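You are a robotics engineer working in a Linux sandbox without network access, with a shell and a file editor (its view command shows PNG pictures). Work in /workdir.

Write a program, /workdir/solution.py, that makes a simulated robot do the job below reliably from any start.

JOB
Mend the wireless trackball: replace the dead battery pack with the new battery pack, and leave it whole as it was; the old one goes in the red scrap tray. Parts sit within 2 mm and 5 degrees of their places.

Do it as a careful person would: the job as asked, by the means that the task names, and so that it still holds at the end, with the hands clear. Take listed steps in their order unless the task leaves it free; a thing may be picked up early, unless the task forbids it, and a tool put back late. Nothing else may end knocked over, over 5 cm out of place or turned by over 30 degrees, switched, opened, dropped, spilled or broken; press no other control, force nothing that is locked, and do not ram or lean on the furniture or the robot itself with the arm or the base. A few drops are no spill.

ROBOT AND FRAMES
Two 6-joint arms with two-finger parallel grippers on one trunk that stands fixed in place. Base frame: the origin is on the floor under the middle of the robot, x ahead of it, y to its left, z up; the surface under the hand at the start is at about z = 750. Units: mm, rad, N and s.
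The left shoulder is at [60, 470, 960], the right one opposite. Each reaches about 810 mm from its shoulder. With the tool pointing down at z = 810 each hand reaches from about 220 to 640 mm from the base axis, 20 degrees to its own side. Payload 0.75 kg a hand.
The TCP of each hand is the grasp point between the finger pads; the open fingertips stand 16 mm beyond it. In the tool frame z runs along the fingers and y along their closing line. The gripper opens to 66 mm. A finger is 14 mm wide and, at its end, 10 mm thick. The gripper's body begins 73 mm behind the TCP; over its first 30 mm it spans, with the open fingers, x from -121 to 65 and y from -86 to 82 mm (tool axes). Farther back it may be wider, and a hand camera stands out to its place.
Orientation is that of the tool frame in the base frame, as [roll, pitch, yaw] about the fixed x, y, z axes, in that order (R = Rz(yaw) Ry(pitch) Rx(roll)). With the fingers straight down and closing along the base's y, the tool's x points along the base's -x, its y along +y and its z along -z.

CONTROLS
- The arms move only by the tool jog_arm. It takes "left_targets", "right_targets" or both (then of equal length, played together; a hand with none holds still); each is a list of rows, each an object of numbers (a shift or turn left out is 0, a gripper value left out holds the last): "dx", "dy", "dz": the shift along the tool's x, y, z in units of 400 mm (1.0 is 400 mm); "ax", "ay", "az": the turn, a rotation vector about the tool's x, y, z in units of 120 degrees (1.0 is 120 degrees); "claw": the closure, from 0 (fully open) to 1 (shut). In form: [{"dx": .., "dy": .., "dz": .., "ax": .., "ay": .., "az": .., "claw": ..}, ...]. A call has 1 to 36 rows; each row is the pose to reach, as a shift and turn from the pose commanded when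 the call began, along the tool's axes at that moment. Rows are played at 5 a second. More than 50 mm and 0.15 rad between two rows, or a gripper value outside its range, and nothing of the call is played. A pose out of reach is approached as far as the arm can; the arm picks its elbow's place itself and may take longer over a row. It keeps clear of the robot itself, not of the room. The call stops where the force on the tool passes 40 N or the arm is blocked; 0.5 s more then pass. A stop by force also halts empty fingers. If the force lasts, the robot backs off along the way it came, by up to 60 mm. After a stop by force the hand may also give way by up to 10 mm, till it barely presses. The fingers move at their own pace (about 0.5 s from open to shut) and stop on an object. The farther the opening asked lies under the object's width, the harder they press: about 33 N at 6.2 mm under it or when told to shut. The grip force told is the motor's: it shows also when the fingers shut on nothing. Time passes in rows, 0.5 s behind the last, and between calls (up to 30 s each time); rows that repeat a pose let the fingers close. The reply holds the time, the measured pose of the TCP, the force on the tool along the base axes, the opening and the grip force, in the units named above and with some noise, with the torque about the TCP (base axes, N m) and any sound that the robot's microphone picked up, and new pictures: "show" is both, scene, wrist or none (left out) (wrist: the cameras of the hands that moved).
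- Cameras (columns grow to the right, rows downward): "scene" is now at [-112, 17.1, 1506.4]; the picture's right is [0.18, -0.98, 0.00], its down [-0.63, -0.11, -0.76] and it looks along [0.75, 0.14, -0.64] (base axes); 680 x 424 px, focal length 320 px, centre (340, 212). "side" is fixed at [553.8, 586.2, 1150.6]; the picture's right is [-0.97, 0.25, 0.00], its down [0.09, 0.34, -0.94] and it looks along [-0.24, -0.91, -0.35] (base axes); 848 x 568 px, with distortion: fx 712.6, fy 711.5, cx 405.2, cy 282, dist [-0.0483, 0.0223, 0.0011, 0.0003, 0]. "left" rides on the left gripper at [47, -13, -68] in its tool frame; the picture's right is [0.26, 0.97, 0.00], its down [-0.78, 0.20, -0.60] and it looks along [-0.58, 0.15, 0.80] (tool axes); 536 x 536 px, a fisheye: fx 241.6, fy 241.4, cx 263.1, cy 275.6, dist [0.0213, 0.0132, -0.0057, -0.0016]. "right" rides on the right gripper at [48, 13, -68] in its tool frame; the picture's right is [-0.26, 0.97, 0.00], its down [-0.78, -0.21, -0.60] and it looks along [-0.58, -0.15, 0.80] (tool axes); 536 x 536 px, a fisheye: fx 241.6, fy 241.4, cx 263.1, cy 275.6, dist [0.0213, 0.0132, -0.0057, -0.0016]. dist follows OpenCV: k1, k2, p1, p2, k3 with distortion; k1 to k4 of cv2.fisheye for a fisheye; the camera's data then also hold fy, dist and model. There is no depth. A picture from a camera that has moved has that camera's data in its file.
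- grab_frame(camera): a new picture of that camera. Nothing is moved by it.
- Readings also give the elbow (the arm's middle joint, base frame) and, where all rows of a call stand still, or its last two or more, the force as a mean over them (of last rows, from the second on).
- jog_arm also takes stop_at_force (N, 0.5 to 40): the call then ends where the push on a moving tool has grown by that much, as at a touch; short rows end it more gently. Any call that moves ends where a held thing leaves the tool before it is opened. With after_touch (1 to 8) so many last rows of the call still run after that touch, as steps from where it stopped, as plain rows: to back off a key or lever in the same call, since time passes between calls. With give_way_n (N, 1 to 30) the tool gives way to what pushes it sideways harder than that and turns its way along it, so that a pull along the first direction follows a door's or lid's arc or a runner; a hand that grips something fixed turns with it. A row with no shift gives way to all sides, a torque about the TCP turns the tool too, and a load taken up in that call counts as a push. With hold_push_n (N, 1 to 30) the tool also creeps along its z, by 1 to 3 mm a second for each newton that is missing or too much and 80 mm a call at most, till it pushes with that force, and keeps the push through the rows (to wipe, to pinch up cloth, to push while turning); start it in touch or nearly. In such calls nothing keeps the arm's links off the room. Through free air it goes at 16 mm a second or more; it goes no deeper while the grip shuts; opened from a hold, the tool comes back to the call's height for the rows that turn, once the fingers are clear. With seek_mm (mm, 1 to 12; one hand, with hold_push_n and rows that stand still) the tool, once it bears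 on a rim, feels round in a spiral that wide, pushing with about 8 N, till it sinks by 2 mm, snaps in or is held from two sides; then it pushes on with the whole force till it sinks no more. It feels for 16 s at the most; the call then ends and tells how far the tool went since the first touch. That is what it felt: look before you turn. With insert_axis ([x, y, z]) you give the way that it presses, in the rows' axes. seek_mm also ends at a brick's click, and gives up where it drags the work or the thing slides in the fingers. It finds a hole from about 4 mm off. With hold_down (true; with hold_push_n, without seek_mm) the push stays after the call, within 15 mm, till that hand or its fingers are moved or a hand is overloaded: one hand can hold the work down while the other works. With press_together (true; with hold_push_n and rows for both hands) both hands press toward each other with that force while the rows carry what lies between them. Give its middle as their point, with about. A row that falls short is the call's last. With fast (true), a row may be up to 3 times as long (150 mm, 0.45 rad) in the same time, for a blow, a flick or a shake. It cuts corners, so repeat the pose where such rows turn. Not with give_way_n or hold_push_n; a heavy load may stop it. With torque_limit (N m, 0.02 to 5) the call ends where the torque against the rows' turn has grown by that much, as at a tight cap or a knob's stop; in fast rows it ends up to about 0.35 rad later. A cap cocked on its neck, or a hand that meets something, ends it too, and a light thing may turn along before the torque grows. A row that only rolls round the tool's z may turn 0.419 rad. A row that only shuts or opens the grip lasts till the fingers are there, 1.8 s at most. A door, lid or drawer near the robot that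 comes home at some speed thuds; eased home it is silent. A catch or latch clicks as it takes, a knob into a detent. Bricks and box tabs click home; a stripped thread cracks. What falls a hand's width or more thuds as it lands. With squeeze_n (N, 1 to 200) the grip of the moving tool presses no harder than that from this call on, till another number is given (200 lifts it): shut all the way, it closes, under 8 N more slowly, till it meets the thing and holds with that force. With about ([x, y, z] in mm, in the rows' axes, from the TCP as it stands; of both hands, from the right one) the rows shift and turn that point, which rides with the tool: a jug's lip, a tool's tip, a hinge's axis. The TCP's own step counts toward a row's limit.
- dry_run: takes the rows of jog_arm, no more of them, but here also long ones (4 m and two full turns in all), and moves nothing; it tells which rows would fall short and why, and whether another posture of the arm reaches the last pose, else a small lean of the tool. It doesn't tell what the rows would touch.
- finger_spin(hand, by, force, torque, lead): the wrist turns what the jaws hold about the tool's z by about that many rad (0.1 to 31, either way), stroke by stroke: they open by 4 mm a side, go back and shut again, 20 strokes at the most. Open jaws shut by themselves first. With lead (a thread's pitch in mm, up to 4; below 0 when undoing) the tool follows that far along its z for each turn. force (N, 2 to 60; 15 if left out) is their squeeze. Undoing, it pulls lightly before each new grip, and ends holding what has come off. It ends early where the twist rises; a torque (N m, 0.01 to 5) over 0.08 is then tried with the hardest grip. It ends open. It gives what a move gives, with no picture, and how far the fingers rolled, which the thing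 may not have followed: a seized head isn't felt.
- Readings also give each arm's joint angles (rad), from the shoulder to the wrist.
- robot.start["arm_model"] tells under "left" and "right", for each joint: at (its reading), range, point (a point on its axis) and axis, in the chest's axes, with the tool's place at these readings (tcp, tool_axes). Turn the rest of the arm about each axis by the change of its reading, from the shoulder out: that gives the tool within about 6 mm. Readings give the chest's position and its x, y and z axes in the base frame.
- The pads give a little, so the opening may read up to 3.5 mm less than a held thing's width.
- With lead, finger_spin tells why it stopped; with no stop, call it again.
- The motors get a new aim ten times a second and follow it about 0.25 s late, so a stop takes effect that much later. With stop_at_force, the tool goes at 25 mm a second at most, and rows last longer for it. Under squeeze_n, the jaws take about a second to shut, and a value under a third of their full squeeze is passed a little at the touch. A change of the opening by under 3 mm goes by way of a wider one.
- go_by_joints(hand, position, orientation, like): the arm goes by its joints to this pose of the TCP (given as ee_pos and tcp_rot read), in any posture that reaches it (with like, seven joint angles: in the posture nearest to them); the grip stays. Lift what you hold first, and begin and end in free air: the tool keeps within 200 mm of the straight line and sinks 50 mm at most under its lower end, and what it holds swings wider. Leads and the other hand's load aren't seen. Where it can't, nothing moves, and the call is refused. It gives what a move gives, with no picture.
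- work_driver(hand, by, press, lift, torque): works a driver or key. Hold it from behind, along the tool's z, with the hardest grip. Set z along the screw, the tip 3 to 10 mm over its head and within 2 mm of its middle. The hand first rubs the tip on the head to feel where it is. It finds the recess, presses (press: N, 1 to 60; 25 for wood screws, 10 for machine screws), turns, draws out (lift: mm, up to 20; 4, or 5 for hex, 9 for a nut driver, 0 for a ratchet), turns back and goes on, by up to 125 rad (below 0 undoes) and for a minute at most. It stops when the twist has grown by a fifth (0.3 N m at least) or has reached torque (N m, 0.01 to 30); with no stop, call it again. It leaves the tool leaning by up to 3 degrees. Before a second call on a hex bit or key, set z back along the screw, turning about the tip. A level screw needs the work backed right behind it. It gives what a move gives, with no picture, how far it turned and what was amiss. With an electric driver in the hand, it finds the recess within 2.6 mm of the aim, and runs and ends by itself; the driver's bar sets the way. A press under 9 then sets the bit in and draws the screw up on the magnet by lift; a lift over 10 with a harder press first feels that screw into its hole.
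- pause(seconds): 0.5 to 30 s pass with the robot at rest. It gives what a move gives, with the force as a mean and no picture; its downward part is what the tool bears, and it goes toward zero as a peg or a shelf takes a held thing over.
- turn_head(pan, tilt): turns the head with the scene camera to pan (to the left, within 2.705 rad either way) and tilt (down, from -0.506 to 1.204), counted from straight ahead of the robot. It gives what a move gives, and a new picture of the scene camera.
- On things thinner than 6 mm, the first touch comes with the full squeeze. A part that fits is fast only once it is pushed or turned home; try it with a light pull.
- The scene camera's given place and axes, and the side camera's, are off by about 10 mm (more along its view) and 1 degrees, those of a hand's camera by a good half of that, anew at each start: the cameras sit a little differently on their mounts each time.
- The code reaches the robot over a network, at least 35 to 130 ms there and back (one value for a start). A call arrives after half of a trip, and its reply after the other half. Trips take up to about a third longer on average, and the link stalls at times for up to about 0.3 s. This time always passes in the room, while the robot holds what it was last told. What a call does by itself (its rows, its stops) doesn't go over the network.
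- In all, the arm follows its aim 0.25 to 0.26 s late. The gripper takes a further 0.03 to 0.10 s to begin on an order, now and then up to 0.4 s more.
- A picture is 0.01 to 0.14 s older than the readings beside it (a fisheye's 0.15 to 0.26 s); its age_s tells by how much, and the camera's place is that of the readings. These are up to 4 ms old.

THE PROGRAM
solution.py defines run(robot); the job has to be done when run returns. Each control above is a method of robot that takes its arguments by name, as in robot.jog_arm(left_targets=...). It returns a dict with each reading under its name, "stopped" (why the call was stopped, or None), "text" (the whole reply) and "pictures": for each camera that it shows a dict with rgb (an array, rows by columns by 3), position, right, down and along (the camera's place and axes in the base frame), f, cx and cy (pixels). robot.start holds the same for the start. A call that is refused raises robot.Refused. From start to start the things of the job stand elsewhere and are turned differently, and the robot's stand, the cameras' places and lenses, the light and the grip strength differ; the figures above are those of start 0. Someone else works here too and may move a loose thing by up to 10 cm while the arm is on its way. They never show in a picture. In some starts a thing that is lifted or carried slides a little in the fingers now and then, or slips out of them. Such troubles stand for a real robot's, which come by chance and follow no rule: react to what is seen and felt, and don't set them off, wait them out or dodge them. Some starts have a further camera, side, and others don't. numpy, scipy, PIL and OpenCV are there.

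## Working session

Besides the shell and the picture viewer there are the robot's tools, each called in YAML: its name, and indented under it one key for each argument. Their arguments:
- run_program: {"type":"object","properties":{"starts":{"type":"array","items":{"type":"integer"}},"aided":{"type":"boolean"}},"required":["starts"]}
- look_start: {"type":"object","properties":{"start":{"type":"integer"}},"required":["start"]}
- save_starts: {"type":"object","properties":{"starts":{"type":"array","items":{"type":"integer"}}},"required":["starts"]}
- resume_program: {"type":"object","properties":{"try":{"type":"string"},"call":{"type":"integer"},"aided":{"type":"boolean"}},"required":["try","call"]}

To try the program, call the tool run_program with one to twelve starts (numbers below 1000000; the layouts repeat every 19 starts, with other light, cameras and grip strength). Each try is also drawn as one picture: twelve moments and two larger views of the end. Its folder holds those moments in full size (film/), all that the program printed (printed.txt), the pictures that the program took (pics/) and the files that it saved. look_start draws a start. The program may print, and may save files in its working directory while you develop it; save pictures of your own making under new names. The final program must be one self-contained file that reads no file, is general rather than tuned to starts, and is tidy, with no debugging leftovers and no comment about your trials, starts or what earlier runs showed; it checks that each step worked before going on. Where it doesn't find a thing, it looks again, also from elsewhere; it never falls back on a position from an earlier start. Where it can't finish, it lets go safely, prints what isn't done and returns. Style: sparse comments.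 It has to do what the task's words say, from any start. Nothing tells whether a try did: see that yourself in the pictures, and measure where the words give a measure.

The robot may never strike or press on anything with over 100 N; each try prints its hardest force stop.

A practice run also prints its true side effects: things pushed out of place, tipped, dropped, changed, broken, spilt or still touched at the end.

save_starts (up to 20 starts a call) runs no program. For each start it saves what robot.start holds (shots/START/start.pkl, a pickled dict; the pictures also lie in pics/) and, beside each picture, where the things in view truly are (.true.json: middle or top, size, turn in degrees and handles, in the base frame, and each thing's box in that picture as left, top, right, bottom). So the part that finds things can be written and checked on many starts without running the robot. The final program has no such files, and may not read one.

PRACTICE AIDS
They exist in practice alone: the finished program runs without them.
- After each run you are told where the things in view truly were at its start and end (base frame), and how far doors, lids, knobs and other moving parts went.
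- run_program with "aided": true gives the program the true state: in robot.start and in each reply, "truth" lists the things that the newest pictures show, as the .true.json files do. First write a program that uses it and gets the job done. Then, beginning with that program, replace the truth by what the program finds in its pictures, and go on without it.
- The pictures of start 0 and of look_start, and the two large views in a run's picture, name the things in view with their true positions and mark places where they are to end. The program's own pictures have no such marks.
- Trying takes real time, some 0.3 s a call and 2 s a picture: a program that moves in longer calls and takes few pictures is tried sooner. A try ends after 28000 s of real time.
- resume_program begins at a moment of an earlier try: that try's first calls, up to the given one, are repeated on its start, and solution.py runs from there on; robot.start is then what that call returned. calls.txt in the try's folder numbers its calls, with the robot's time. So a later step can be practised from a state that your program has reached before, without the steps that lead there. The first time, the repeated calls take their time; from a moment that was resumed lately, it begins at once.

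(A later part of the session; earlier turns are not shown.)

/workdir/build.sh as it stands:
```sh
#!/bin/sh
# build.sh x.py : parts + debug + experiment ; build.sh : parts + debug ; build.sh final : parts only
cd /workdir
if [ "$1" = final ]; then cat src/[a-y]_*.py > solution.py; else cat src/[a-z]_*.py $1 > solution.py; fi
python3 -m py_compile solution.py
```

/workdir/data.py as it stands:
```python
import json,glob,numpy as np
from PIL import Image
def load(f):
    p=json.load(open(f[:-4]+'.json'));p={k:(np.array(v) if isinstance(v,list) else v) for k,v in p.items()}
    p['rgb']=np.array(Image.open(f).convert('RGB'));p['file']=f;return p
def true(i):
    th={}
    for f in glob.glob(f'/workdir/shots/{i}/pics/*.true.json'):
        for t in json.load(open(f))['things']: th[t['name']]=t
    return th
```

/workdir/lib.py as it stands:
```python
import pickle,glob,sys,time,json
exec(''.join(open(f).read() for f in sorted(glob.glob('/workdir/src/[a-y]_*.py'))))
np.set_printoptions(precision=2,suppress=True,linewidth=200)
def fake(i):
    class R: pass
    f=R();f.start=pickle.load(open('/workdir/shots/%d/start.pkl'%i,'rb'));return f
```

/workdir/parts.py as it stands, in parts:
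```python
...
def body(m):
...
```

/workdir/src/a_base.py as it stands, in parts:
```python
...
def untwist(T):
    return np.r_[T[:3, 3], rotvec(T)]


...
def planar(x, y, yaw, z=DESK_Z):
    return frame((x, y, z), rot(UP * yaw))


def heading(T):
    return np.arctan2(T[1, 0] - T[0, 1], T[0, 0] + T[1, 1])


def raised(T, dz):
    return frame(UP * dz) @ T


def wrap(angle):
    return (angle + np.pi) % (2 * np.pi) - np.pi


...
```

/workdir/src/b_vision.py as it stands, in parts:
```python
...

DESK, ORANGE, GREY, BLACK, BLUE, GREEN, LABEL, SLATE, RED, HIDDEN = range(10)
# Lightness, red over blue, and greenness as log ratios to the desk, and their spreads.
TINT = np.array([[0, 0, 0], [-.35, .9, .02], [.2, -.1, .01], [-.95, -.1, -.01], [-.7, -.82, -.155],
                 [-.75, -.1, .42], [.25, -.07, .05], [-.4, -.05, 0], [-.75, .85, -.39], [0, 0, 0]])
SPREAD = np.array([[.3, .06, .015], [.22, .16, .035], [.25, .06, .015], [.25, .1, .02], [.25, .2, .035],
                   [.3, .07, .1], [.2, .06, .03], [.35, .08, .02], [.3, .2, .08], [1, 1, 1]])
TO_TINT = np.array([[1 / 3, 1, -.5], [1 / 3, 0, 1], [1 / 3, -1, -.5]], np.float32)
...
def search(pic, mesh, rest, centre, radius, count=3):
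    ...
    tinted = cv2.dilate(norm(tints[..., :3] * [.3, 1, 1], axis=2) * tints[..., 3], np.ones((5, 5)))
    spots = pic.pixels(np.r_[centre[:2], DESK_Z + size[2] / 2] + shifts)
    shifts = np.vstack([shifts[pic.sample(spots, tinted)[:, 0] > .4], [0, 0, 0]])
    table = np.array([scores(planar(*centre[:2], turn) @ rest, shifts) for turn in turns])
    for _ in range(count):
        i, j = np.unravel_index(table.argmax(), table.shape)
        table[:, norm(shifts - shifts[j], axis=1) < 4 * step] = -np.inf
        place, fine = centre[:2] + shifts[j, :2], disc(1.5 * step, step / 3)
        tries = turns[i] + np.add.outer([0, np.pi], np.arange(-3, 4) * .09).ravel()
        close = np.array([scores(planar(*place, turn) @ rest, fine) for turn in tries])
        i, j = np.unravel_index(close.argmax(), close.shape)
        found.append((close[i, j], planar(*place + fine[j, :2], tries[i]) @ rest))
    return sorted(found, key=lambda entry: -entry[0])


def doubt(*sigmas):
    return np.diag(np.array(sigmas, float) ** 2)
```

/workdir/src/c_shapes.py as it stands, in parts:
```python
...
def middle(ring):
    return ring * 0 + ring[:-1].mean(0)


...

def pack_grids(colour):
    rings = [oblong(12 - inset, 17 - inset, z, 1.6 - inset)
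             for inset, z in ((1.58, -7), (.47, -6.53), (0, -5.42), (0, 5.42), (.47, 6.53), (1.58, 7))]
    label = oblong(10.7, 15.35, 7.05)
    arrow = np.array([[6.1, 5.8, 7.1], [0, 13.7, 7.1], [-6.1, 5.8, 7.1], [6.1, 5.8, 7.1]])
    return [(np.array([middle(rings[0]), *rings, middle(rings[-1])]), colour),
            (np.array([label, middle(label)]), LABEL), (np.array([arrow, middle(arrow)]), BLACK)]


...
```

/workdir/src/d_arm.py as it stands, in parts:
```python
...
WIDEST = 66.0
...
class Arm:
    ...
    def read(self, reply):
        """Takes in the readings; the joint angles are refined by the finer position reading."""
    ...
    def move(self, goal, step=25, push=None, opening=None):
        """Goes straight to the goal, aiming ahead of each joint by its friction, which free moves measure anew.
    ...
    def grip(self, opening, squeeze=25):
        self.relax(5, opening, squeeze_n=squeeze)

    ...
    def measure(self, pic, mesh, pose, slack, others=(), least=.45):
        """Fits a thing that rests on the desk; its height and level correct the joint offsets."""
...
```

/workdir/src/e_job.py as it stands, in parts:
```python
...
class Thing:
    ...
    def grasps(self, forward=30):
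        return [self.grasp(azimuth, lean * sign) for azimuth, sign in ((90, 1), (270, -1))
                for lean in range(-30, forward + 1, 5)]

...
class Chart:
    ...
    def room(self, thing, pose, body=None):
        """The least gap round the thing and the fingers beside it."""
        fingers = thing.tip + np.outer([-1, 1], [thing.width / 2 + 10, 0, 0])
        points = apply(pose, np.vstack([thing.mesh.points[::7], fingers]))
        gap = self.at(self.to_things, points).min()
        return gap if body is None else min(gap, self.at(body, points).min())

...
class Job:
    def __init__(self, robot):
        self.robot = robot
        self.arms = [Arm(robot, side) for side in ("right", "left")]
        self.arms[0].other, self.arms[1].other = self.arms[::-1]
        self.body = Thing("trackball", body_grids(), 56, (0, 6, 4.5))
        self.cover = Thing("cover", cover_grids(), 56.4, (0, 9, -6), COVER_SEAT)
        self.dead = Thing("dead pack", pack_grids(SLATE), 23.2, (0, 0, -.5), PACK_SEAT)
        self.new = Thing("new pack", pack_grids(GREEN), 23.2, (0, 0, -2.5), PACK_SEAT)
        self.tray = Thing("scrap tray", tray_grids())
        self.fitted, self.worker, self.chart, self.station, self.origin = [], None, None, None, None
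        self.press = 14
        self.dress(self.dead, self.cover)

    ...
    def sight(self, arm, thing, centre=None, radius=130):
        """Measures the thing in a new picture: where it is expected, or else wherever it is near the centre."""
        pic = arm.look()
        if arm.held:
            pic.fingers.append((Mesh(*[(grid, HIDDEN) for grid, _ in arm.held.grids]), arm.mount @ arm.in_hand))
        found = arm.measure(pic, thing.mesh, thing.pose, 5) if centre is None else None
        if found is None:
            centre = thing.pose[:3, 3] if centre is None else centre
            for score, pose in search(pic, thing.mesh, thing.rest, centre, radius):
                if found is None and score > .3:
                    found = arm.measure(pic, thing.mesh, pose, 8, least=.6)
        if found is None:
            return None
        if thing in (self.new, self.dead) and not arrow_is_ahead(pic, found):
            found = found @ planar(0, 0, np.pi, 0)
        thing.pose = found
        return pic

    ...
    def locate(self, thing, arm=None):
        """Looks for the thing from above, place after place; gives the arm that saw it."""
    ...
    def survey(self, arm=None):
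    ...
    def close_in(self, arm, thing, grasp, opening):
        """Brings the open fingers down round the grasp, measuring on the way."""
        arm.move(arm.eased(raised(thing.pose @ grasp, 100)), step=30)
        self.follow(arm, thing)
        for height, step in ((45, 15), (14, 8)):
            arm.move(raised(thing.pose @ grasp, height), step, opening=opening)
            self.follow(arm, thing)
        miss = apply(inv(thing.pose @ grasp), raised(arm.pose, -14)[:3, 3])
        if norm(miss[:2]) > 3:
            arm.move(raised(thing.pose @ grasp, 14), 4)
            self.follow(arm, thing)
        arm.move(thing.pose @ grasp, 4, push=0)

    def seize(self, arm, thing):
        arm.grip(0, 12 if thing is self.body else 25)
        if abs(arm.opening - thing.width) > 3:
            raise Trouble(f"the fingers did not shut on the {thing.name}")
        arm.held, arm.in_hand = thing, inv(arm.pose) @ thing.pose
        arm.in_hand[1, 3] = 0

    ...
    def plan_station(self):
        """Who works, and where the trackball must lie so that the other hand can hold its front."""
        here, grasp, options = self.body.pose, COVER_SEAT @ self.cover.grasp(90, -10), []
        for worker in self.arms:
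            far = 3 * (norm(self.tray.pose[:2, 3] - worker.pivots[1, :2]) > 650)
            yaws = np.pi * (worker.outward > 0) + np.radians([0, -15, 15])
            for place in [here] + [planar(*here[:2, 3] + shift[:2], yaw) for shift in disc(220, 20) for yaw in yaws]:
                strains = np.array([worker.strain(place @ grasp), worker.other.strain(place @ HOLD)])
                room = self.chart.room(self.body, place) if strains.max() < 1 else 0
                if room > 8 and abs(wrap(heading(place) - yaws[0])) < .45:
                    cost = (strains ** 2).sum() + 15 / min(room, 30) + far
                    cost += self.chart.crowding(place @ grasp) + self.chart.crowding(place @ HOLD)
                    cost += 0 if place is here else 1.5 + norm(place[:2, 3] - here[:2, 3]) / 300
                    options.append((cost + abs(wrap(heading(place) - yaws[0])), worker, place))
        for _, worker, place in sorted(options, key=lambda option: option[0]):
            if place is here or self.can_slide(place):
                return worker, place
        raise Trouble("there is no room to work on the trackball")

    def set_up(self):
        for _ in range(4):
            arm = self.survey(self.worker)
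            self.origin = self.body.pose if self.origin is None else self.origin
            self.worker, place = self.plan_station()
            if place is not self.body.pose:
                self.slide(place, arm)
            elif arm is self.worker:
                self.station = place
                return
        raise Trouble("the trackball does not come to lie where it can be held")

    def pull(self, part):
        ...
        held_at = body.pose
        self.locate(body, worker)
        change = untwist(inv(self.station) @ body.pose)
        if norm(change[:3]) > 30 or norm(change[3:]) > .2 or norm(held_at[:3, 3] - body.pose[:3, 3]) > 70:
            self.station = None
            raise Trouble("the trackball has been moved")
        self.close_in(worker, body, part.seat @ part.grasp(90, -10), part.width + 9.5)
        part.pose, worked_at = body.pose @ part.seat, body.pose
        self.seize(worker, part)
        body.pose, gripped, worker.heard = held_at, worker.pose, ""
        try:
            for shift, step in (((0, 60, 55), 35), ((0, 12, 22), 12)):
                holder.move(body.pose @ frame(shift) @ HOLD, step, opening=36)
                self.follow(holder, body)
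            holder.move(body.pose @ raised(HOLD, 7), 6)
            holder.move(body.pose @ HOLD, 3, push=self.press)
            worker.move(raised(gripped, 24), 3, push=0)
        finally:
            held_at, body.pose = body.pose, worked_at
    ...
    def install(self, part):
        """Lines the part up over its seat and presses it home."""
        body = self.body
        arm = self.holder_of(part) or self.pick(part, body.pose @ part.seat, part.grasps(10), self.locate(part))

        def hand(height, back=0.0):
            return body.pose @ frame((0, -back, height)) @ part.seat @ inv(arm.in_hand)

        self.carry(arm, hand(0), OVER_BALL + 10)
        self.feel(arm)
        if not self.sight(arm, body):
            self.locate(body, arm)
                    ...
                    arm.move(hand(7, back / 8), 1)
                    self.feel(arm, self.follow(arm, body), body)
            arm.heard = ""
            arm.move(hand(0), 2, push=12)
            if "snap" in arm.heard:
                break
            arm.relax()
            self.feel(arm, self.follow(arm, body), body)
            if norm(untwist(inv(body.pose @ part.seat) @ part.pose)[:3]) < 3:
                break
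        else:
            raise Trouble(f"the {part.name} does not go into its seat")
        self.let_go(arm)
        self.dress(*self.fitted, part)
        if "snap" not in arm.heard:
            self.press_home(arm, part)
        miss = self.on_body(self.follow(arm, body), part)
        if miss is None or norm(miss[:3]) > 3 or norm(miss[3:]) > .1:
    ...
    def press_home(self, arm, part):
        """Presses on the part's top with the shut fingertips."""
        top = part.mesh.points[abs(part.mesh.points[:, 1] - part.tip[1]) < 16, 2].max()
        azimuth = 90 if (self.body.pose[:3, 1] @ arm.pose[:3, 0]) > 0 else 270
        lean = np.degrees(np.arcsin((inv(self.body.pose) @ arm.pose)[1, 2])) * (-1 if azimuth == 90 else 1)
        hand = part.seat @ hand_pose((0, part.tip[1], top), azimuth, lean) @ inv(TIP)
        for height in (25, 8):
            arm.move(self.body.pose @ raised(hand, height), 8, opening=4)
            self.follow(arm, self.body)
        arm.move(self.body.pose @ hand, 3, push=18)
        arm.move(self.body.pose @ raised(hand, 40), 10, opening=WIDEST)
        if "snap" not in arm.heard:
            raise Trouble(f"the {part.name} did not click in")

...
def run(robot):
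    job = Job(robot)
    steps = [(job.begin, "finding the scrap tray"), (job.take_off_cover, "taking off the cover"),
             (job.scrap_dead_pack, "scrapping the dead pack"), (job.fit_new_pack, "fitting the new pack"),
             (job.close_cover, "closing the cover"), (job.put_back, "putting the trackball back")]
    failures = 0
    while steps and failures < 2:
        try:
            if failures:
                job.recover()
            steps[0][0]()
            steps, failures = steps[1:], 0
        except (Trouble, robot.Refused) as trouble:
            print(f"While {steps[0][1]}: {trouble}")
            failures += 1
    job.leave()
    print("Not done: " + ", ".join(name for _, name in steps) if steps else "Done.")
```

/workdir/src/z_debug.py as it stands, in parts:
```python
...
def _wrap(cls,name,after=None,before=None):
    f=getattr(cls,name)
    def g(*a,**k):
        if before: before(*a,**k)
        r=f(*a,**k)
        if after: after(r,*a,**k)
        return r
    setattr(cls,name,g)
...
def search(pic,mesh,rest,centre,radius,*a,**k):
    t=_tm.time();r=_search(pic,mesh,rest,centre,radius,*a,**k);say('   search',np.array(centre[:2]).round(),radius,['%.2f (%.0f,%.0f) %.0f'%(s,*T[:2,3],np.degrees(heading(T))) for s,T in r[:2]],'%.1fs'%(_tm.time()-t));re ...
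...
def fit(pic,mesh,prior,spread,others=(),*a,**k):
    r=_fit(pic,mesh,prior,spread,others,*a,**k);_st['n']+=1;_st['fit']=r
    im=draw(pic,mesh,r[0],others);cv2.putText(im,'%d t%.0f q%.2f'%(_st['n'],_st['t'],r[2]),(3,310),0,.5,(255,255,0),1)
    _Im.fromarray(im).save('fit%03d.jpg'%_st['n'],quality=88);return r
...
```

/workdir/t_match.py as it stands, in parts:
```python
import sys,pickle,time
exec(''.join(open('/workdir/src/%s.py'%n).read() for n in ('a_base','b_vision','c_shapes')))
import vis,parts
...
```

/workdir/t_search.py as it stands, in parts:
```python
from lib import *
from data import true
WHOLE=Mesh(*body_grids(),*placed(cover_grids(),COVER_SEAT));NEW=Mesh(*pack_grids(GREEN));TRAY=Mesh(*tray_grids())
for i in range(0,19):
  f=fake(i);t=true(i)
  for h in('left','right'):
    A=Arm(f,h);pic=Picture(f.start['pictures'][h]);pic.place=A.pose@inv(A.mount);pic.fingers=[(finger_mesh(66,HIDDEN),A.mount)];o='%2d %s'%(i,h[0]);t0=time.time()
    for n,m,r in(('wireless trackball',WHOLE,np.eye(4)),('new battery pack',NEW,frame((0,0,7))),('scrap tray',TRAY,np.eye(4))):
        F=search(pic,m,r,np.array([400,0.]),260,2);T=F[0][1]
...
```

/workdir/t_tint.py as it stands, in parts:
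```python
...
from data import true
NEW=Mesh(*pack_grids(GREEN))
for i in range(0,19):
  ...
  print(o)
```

```bash
cd /workdir && python3 - <<'E'
import re
def sub(f,a,b,n=1):
    s=open(f).read();assert s.count(a)>=1,(f,a);open(f,'w').write(s.replace(a,b) if n==0 else s.replace(a,b,n))
V,S,A,J,Z=['src/%s.py'%n for n in('b_vision','c_shapes','d_arm','e_job','z_debug')]
sub(V,"GREEN, LABEL, SLATE, RED, HIDDEN = range(10)","GREEN, MINT, SLATE, IVORY, RED, HIDDEN = range(11)")
sub(V,"[-.75, -.1, .42], [.25, -.07, .05], [-.4, -.05, 0], [-.75, .85, -.39], [0, 0, 0]])","[-.75, -.1, .42], [0, -.145, .105], [-.45, -.05, 0], [.12, -.07, .03], [-.75, .85, -.39], [0, 0, 0]])")
sub(V,"[.3, .07, .1], [.2, .06, .03], [.35, .08, .02], [.3, .2, .08], [1, 1, 1]])","[.3, .07, .1], [.2, .06, .025], [.35, .08, .02], [.25, .06, .025], [.3, .2, .08], [1, 1, 1]])")
sub(S,"def pack_grids(colour):","def pack_grids(colour, paper):")
sub(S,"middle(label)]), LABEL)","middle(label)]), paper)")
sub(J,"pack_grids(SLATE)","pack_grids(SLATE, IVORY)")
sub(J,"pack_grids(GREEN)","pack_grids(GREEN, MINT)")
sub(J,"""        self.seize(worker, part)
        body.pose, gripped, worker.heard = held_at, worker.pose, \"\"
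""","""        worker.heard = ""
        self.seize(worker, part)
        body.pose, gripped = held_at, worker.pose
""")
sub(J,"""        arm.move(self.body.pose @ raised(hand, 40), 10, opening=WIDEST)
""","""        arm.move(self.body.pose @ raised(hand, 40), 10)
        arm.grip(WIDEST)
""")
sub(J,"part.grasps(10), self.locate(part))","part.grasps(10)[:9 if part is self.cover else None], self.locate(part))")
sub(J,"""        arm.move(thing.pose @ grasp, 4, push=0)

""","""        arm.move(raised(thing.pose @ grasp, 4), 4)
        for _ in range(2):
            arm.move(thing.pose @ grasp, 2, push=0)
            if abs((arm.pose - thing.pose @ grasp)[2, 3]) < 1.5:
                break

""")
sub(J,"""            if norm(untwist(inv(body.pose @ part.seat) @ part.pose)[:3]) < 3:
""","""            miss = untwist(inv(body.pose @ part.seat) @ part.pose)
            if norm(miss[:2]) < 2 and miss[2] < 5:
""")
sub(J,"""            self.origin = self.body.pose if self.origin is None else self.origin
            self.worker, place = self.plan_station()
""","""            if self.origin is None:
                self.origin, self.witness = self.body.pose, arm
            self.worker, place = self.plan_station()
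""")
sub(J,"""                if room > 8 and abs(wrap(heading(place) - yaws[0])) < .45:
                    cost = (strains ** 2).sum() + 15 / min(room, 30) + far
""","""                if room > (8 if place is not here else 0) and abs(wrap(heading(place) - yaws[0])) < .45:
                    cost = (strains ** 2).sum() + 15 / np.clip(room, 8, 30) + far
""")
sub(J,"cost += 0 if place is here else 1.5 +","cost += -5 * (worker is self.worker) if place is here else 1.5 +")
sub(J,"room = self.chart.room(self.body, place) if strains.max() < 1 else 0","room = self.chart.room(self.body, place) if strains.max() < 1 else -1")
sub(J,"room > (8 if place is not here else 0)","room >= (0 if place is here else 8)")
sub(J,"""            arm = self.survey(self.worker)
            change = untwist(inv(self.origin)""","""            arm = self.survey(self.witness)
            change = untwist(inv(self.origin)""")
sub(J,"failures < 2","failures < 3")
sub(J,"""            for score, pose in search(pic, thing.mesh, thing.rest, centre, radius):
                if found is None and score > .3:
                    found = arm.measure(pic, thing.mesh, pose, 8, least=.6)
""","""            for score, pose in search(pic, thing.mesh, thing.rest, centre, radius):
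                if found is None and score > .3:
                    turns = [pose @ planar(0, 0, k * np.pi / 2, 0) for k in range(4 if thing in (self.new, self.dead) else 1)]
                    if len(turns) > 1:
                        pose = max(turns, key=lambda T: fit(pic, thing.mesh, inv(pic.place) @ T, doubt(6, 6, 3, .03, .03, .2), pic.fingers)[2])
                    found = arm.measure(pic, thing.mesh, pose, 8, least=.6)
""")
open(Z,'a').write('''_looks=[]
def _look(pic,s):
    _looks.append(dict(t=_st['t'],side=s.side,place=pic.place.copy(),mount=s.mount,opening=s.opening,q=s.q.copy(),bias=s.bias.copy(),held=s.held and s.held.name,in_hand=s.in_hand));_pk.dump(_looks,open('looks.pkl','wb'))
_wrap(Arm,'look',_look)
''')
E
sed -i 's/pack_grids(GREEN)/pack_grids(GREEN,MINT)/' t_tint.py t_search.py; python3 t_tint.py | cut -c1-140 | sed 's/label \[[^]]*\] mean [-0-9.]*//g; s/label.*//' ; ./build.sh
```

```text
 0 | l 0.77 0.45 dyaw    2  | r 0.66 0.32 dyaw   -0 
 1 | l 0.66 nofit | r 0.73 0.29 dyaw    0 
 2 | l 0.60 0.46 dyaw  -87  | r 0.67 0.31 dyaw   -2 
 3 | l 0.69 0.31 dyaw    3  | r 0.72 0.39 dyaw    0 
 4 | l 0.65 0.32 dyaw   -3  | r 0.77 0.52 dyaw    5 
 5
 6 | l 0.56 nofit | r 0.77 0.40 dyaw    2 
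 7 | l 0.67 0.38 dyaw   -3  | r 0.77 0.44 dyaw   -3 
 8 | l 0.74 0.49 dyaw    4  | r 0.80 0.41 dyaw   -1 
 9 | l 0.60 0.27 dyaw    8  | r 0.70 0.52 dyaw    6 
10 | l 0.62 0.30 dyaw   -1  | r 0.73 0.41 dyaw  178 
11 | l 0.52 0.28 dyaw    1 
12 | l 0.78 0.36 dyaw   -1  | r 0.60 0.43 dyaw  -87 
13 | l 0.52 0.27 dyaw   -0  | r 0.66 0.31 dyaw    1 
14 | l 0.73 0.45 dyaw   -5  | r 0.75 0.42 dyaw  179 
15 | l 0.57 0.26 dyaw    2  | r 0.58 nofit
16 | l 0.67 0.35 dyaw   -1  | r 0.51 0.39 dyaw  -92 
17 | l 0.72 0.31 dyaw   -6  | r 0.72 0.31 dyaw    2 
18 | l 0.81 0.54 dyaw  175 
```

```bash
cd /workdir && cat > ed.py <<'E'
def sub(f,a,b,n=1):
    s=open(f).read();assert s.count(a)>=1,(f,a);open(f,'w').write(s.replace(a,b) if n==0 else s.replace(a,b,n))
B,V,S,A,J,Z=['/workdir/src/%s.py'%n for n in('a_base','b_vision','c_shapes','d_arm','e_job','z_debug')]
E
python3 - <<'E'
from ed import *
sub(V,"np.add.outer([0, np.pi], np.arange(-3, 4) * .09)","np.add.outer(np.arange(4) * np.pi / 2, np.arange(-2, 3) * .11)")
sub(J,"""                    turns = [pose @ planar(0, 0, k * np.pi / 2, 0) for k in range(4 if thing in (self.new, self.dead) else 1)]
                    if len(turns) > 1:
                        pose = max(turns, key=lambda T: fit(pic, thing.mesh, inv(pic.place) @ T, doubt(6, 6, 3, .03, .03, .2), pic.fingers)[2])
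""","")
E
python3 t_tint.py | cut -c1-140 | sed 's/label \[[^]]*\] mean [-0-9.]*//g; s/label.*//' ; ./build.sh
```

```text
 0 | l 0.77 0.45 dyaw    1  | r 0.66 0.32 dyaw   -0 
 1 | l 0.64 nofit | r 0.73 0.28 dyaw    1 
 2 | l 0.65 0.46 dyaw    0  | r 0.70 0.30 dyaw   -2 
 3 | l 0.68 0.31 dyaw    6  | r 0.70 0.36 dyaw   -1 
 4 | l 0.64 0.31 dyaw    0  | r 0.77 0.52 dyaw    5 
 5
 6 | l 0.57 nofit | r 0.76 0.39 dyaw    1 
 7 | l 0.66 0.36 dyaw   -2  | r 0.73 0.43 dyaw   -1 
 8 | l 0.74 0.48 dyaw    4  | r 0.80 0.42 dyaw   -1 
 9 | l 0.59 0.35 dyaw   10  | r 0.69 0.52 dyaw    9 
10 | l 0.62 0.30 dyaw   -1  | r 0.73 0.42 dyaw  178 
11 | l 0.50 0.29 dyaw    1 
12 | l 0.79 0.38 dyaw   -0  | r 0.68 0.44 dyaw    4 
13 | l 0.51 nofit | r 0.67 0.33 dyaw    1 
14 | l 0.73 0.50 dyaw   -5  | r 0.75 0.40 dyaw  180 
15 | l 0.59 0.31 dyaw    3  | r 0.59 nofit
16 | l 0.67 0.34 dyaw   -1  | r 0.62 0.38 dyaw    1 
17 | l 0.72 0.31 dyaw   -5  | r 0.69 0.33 dyaw    2 
18 | l 0.80 0.54 dyaw  172 
```

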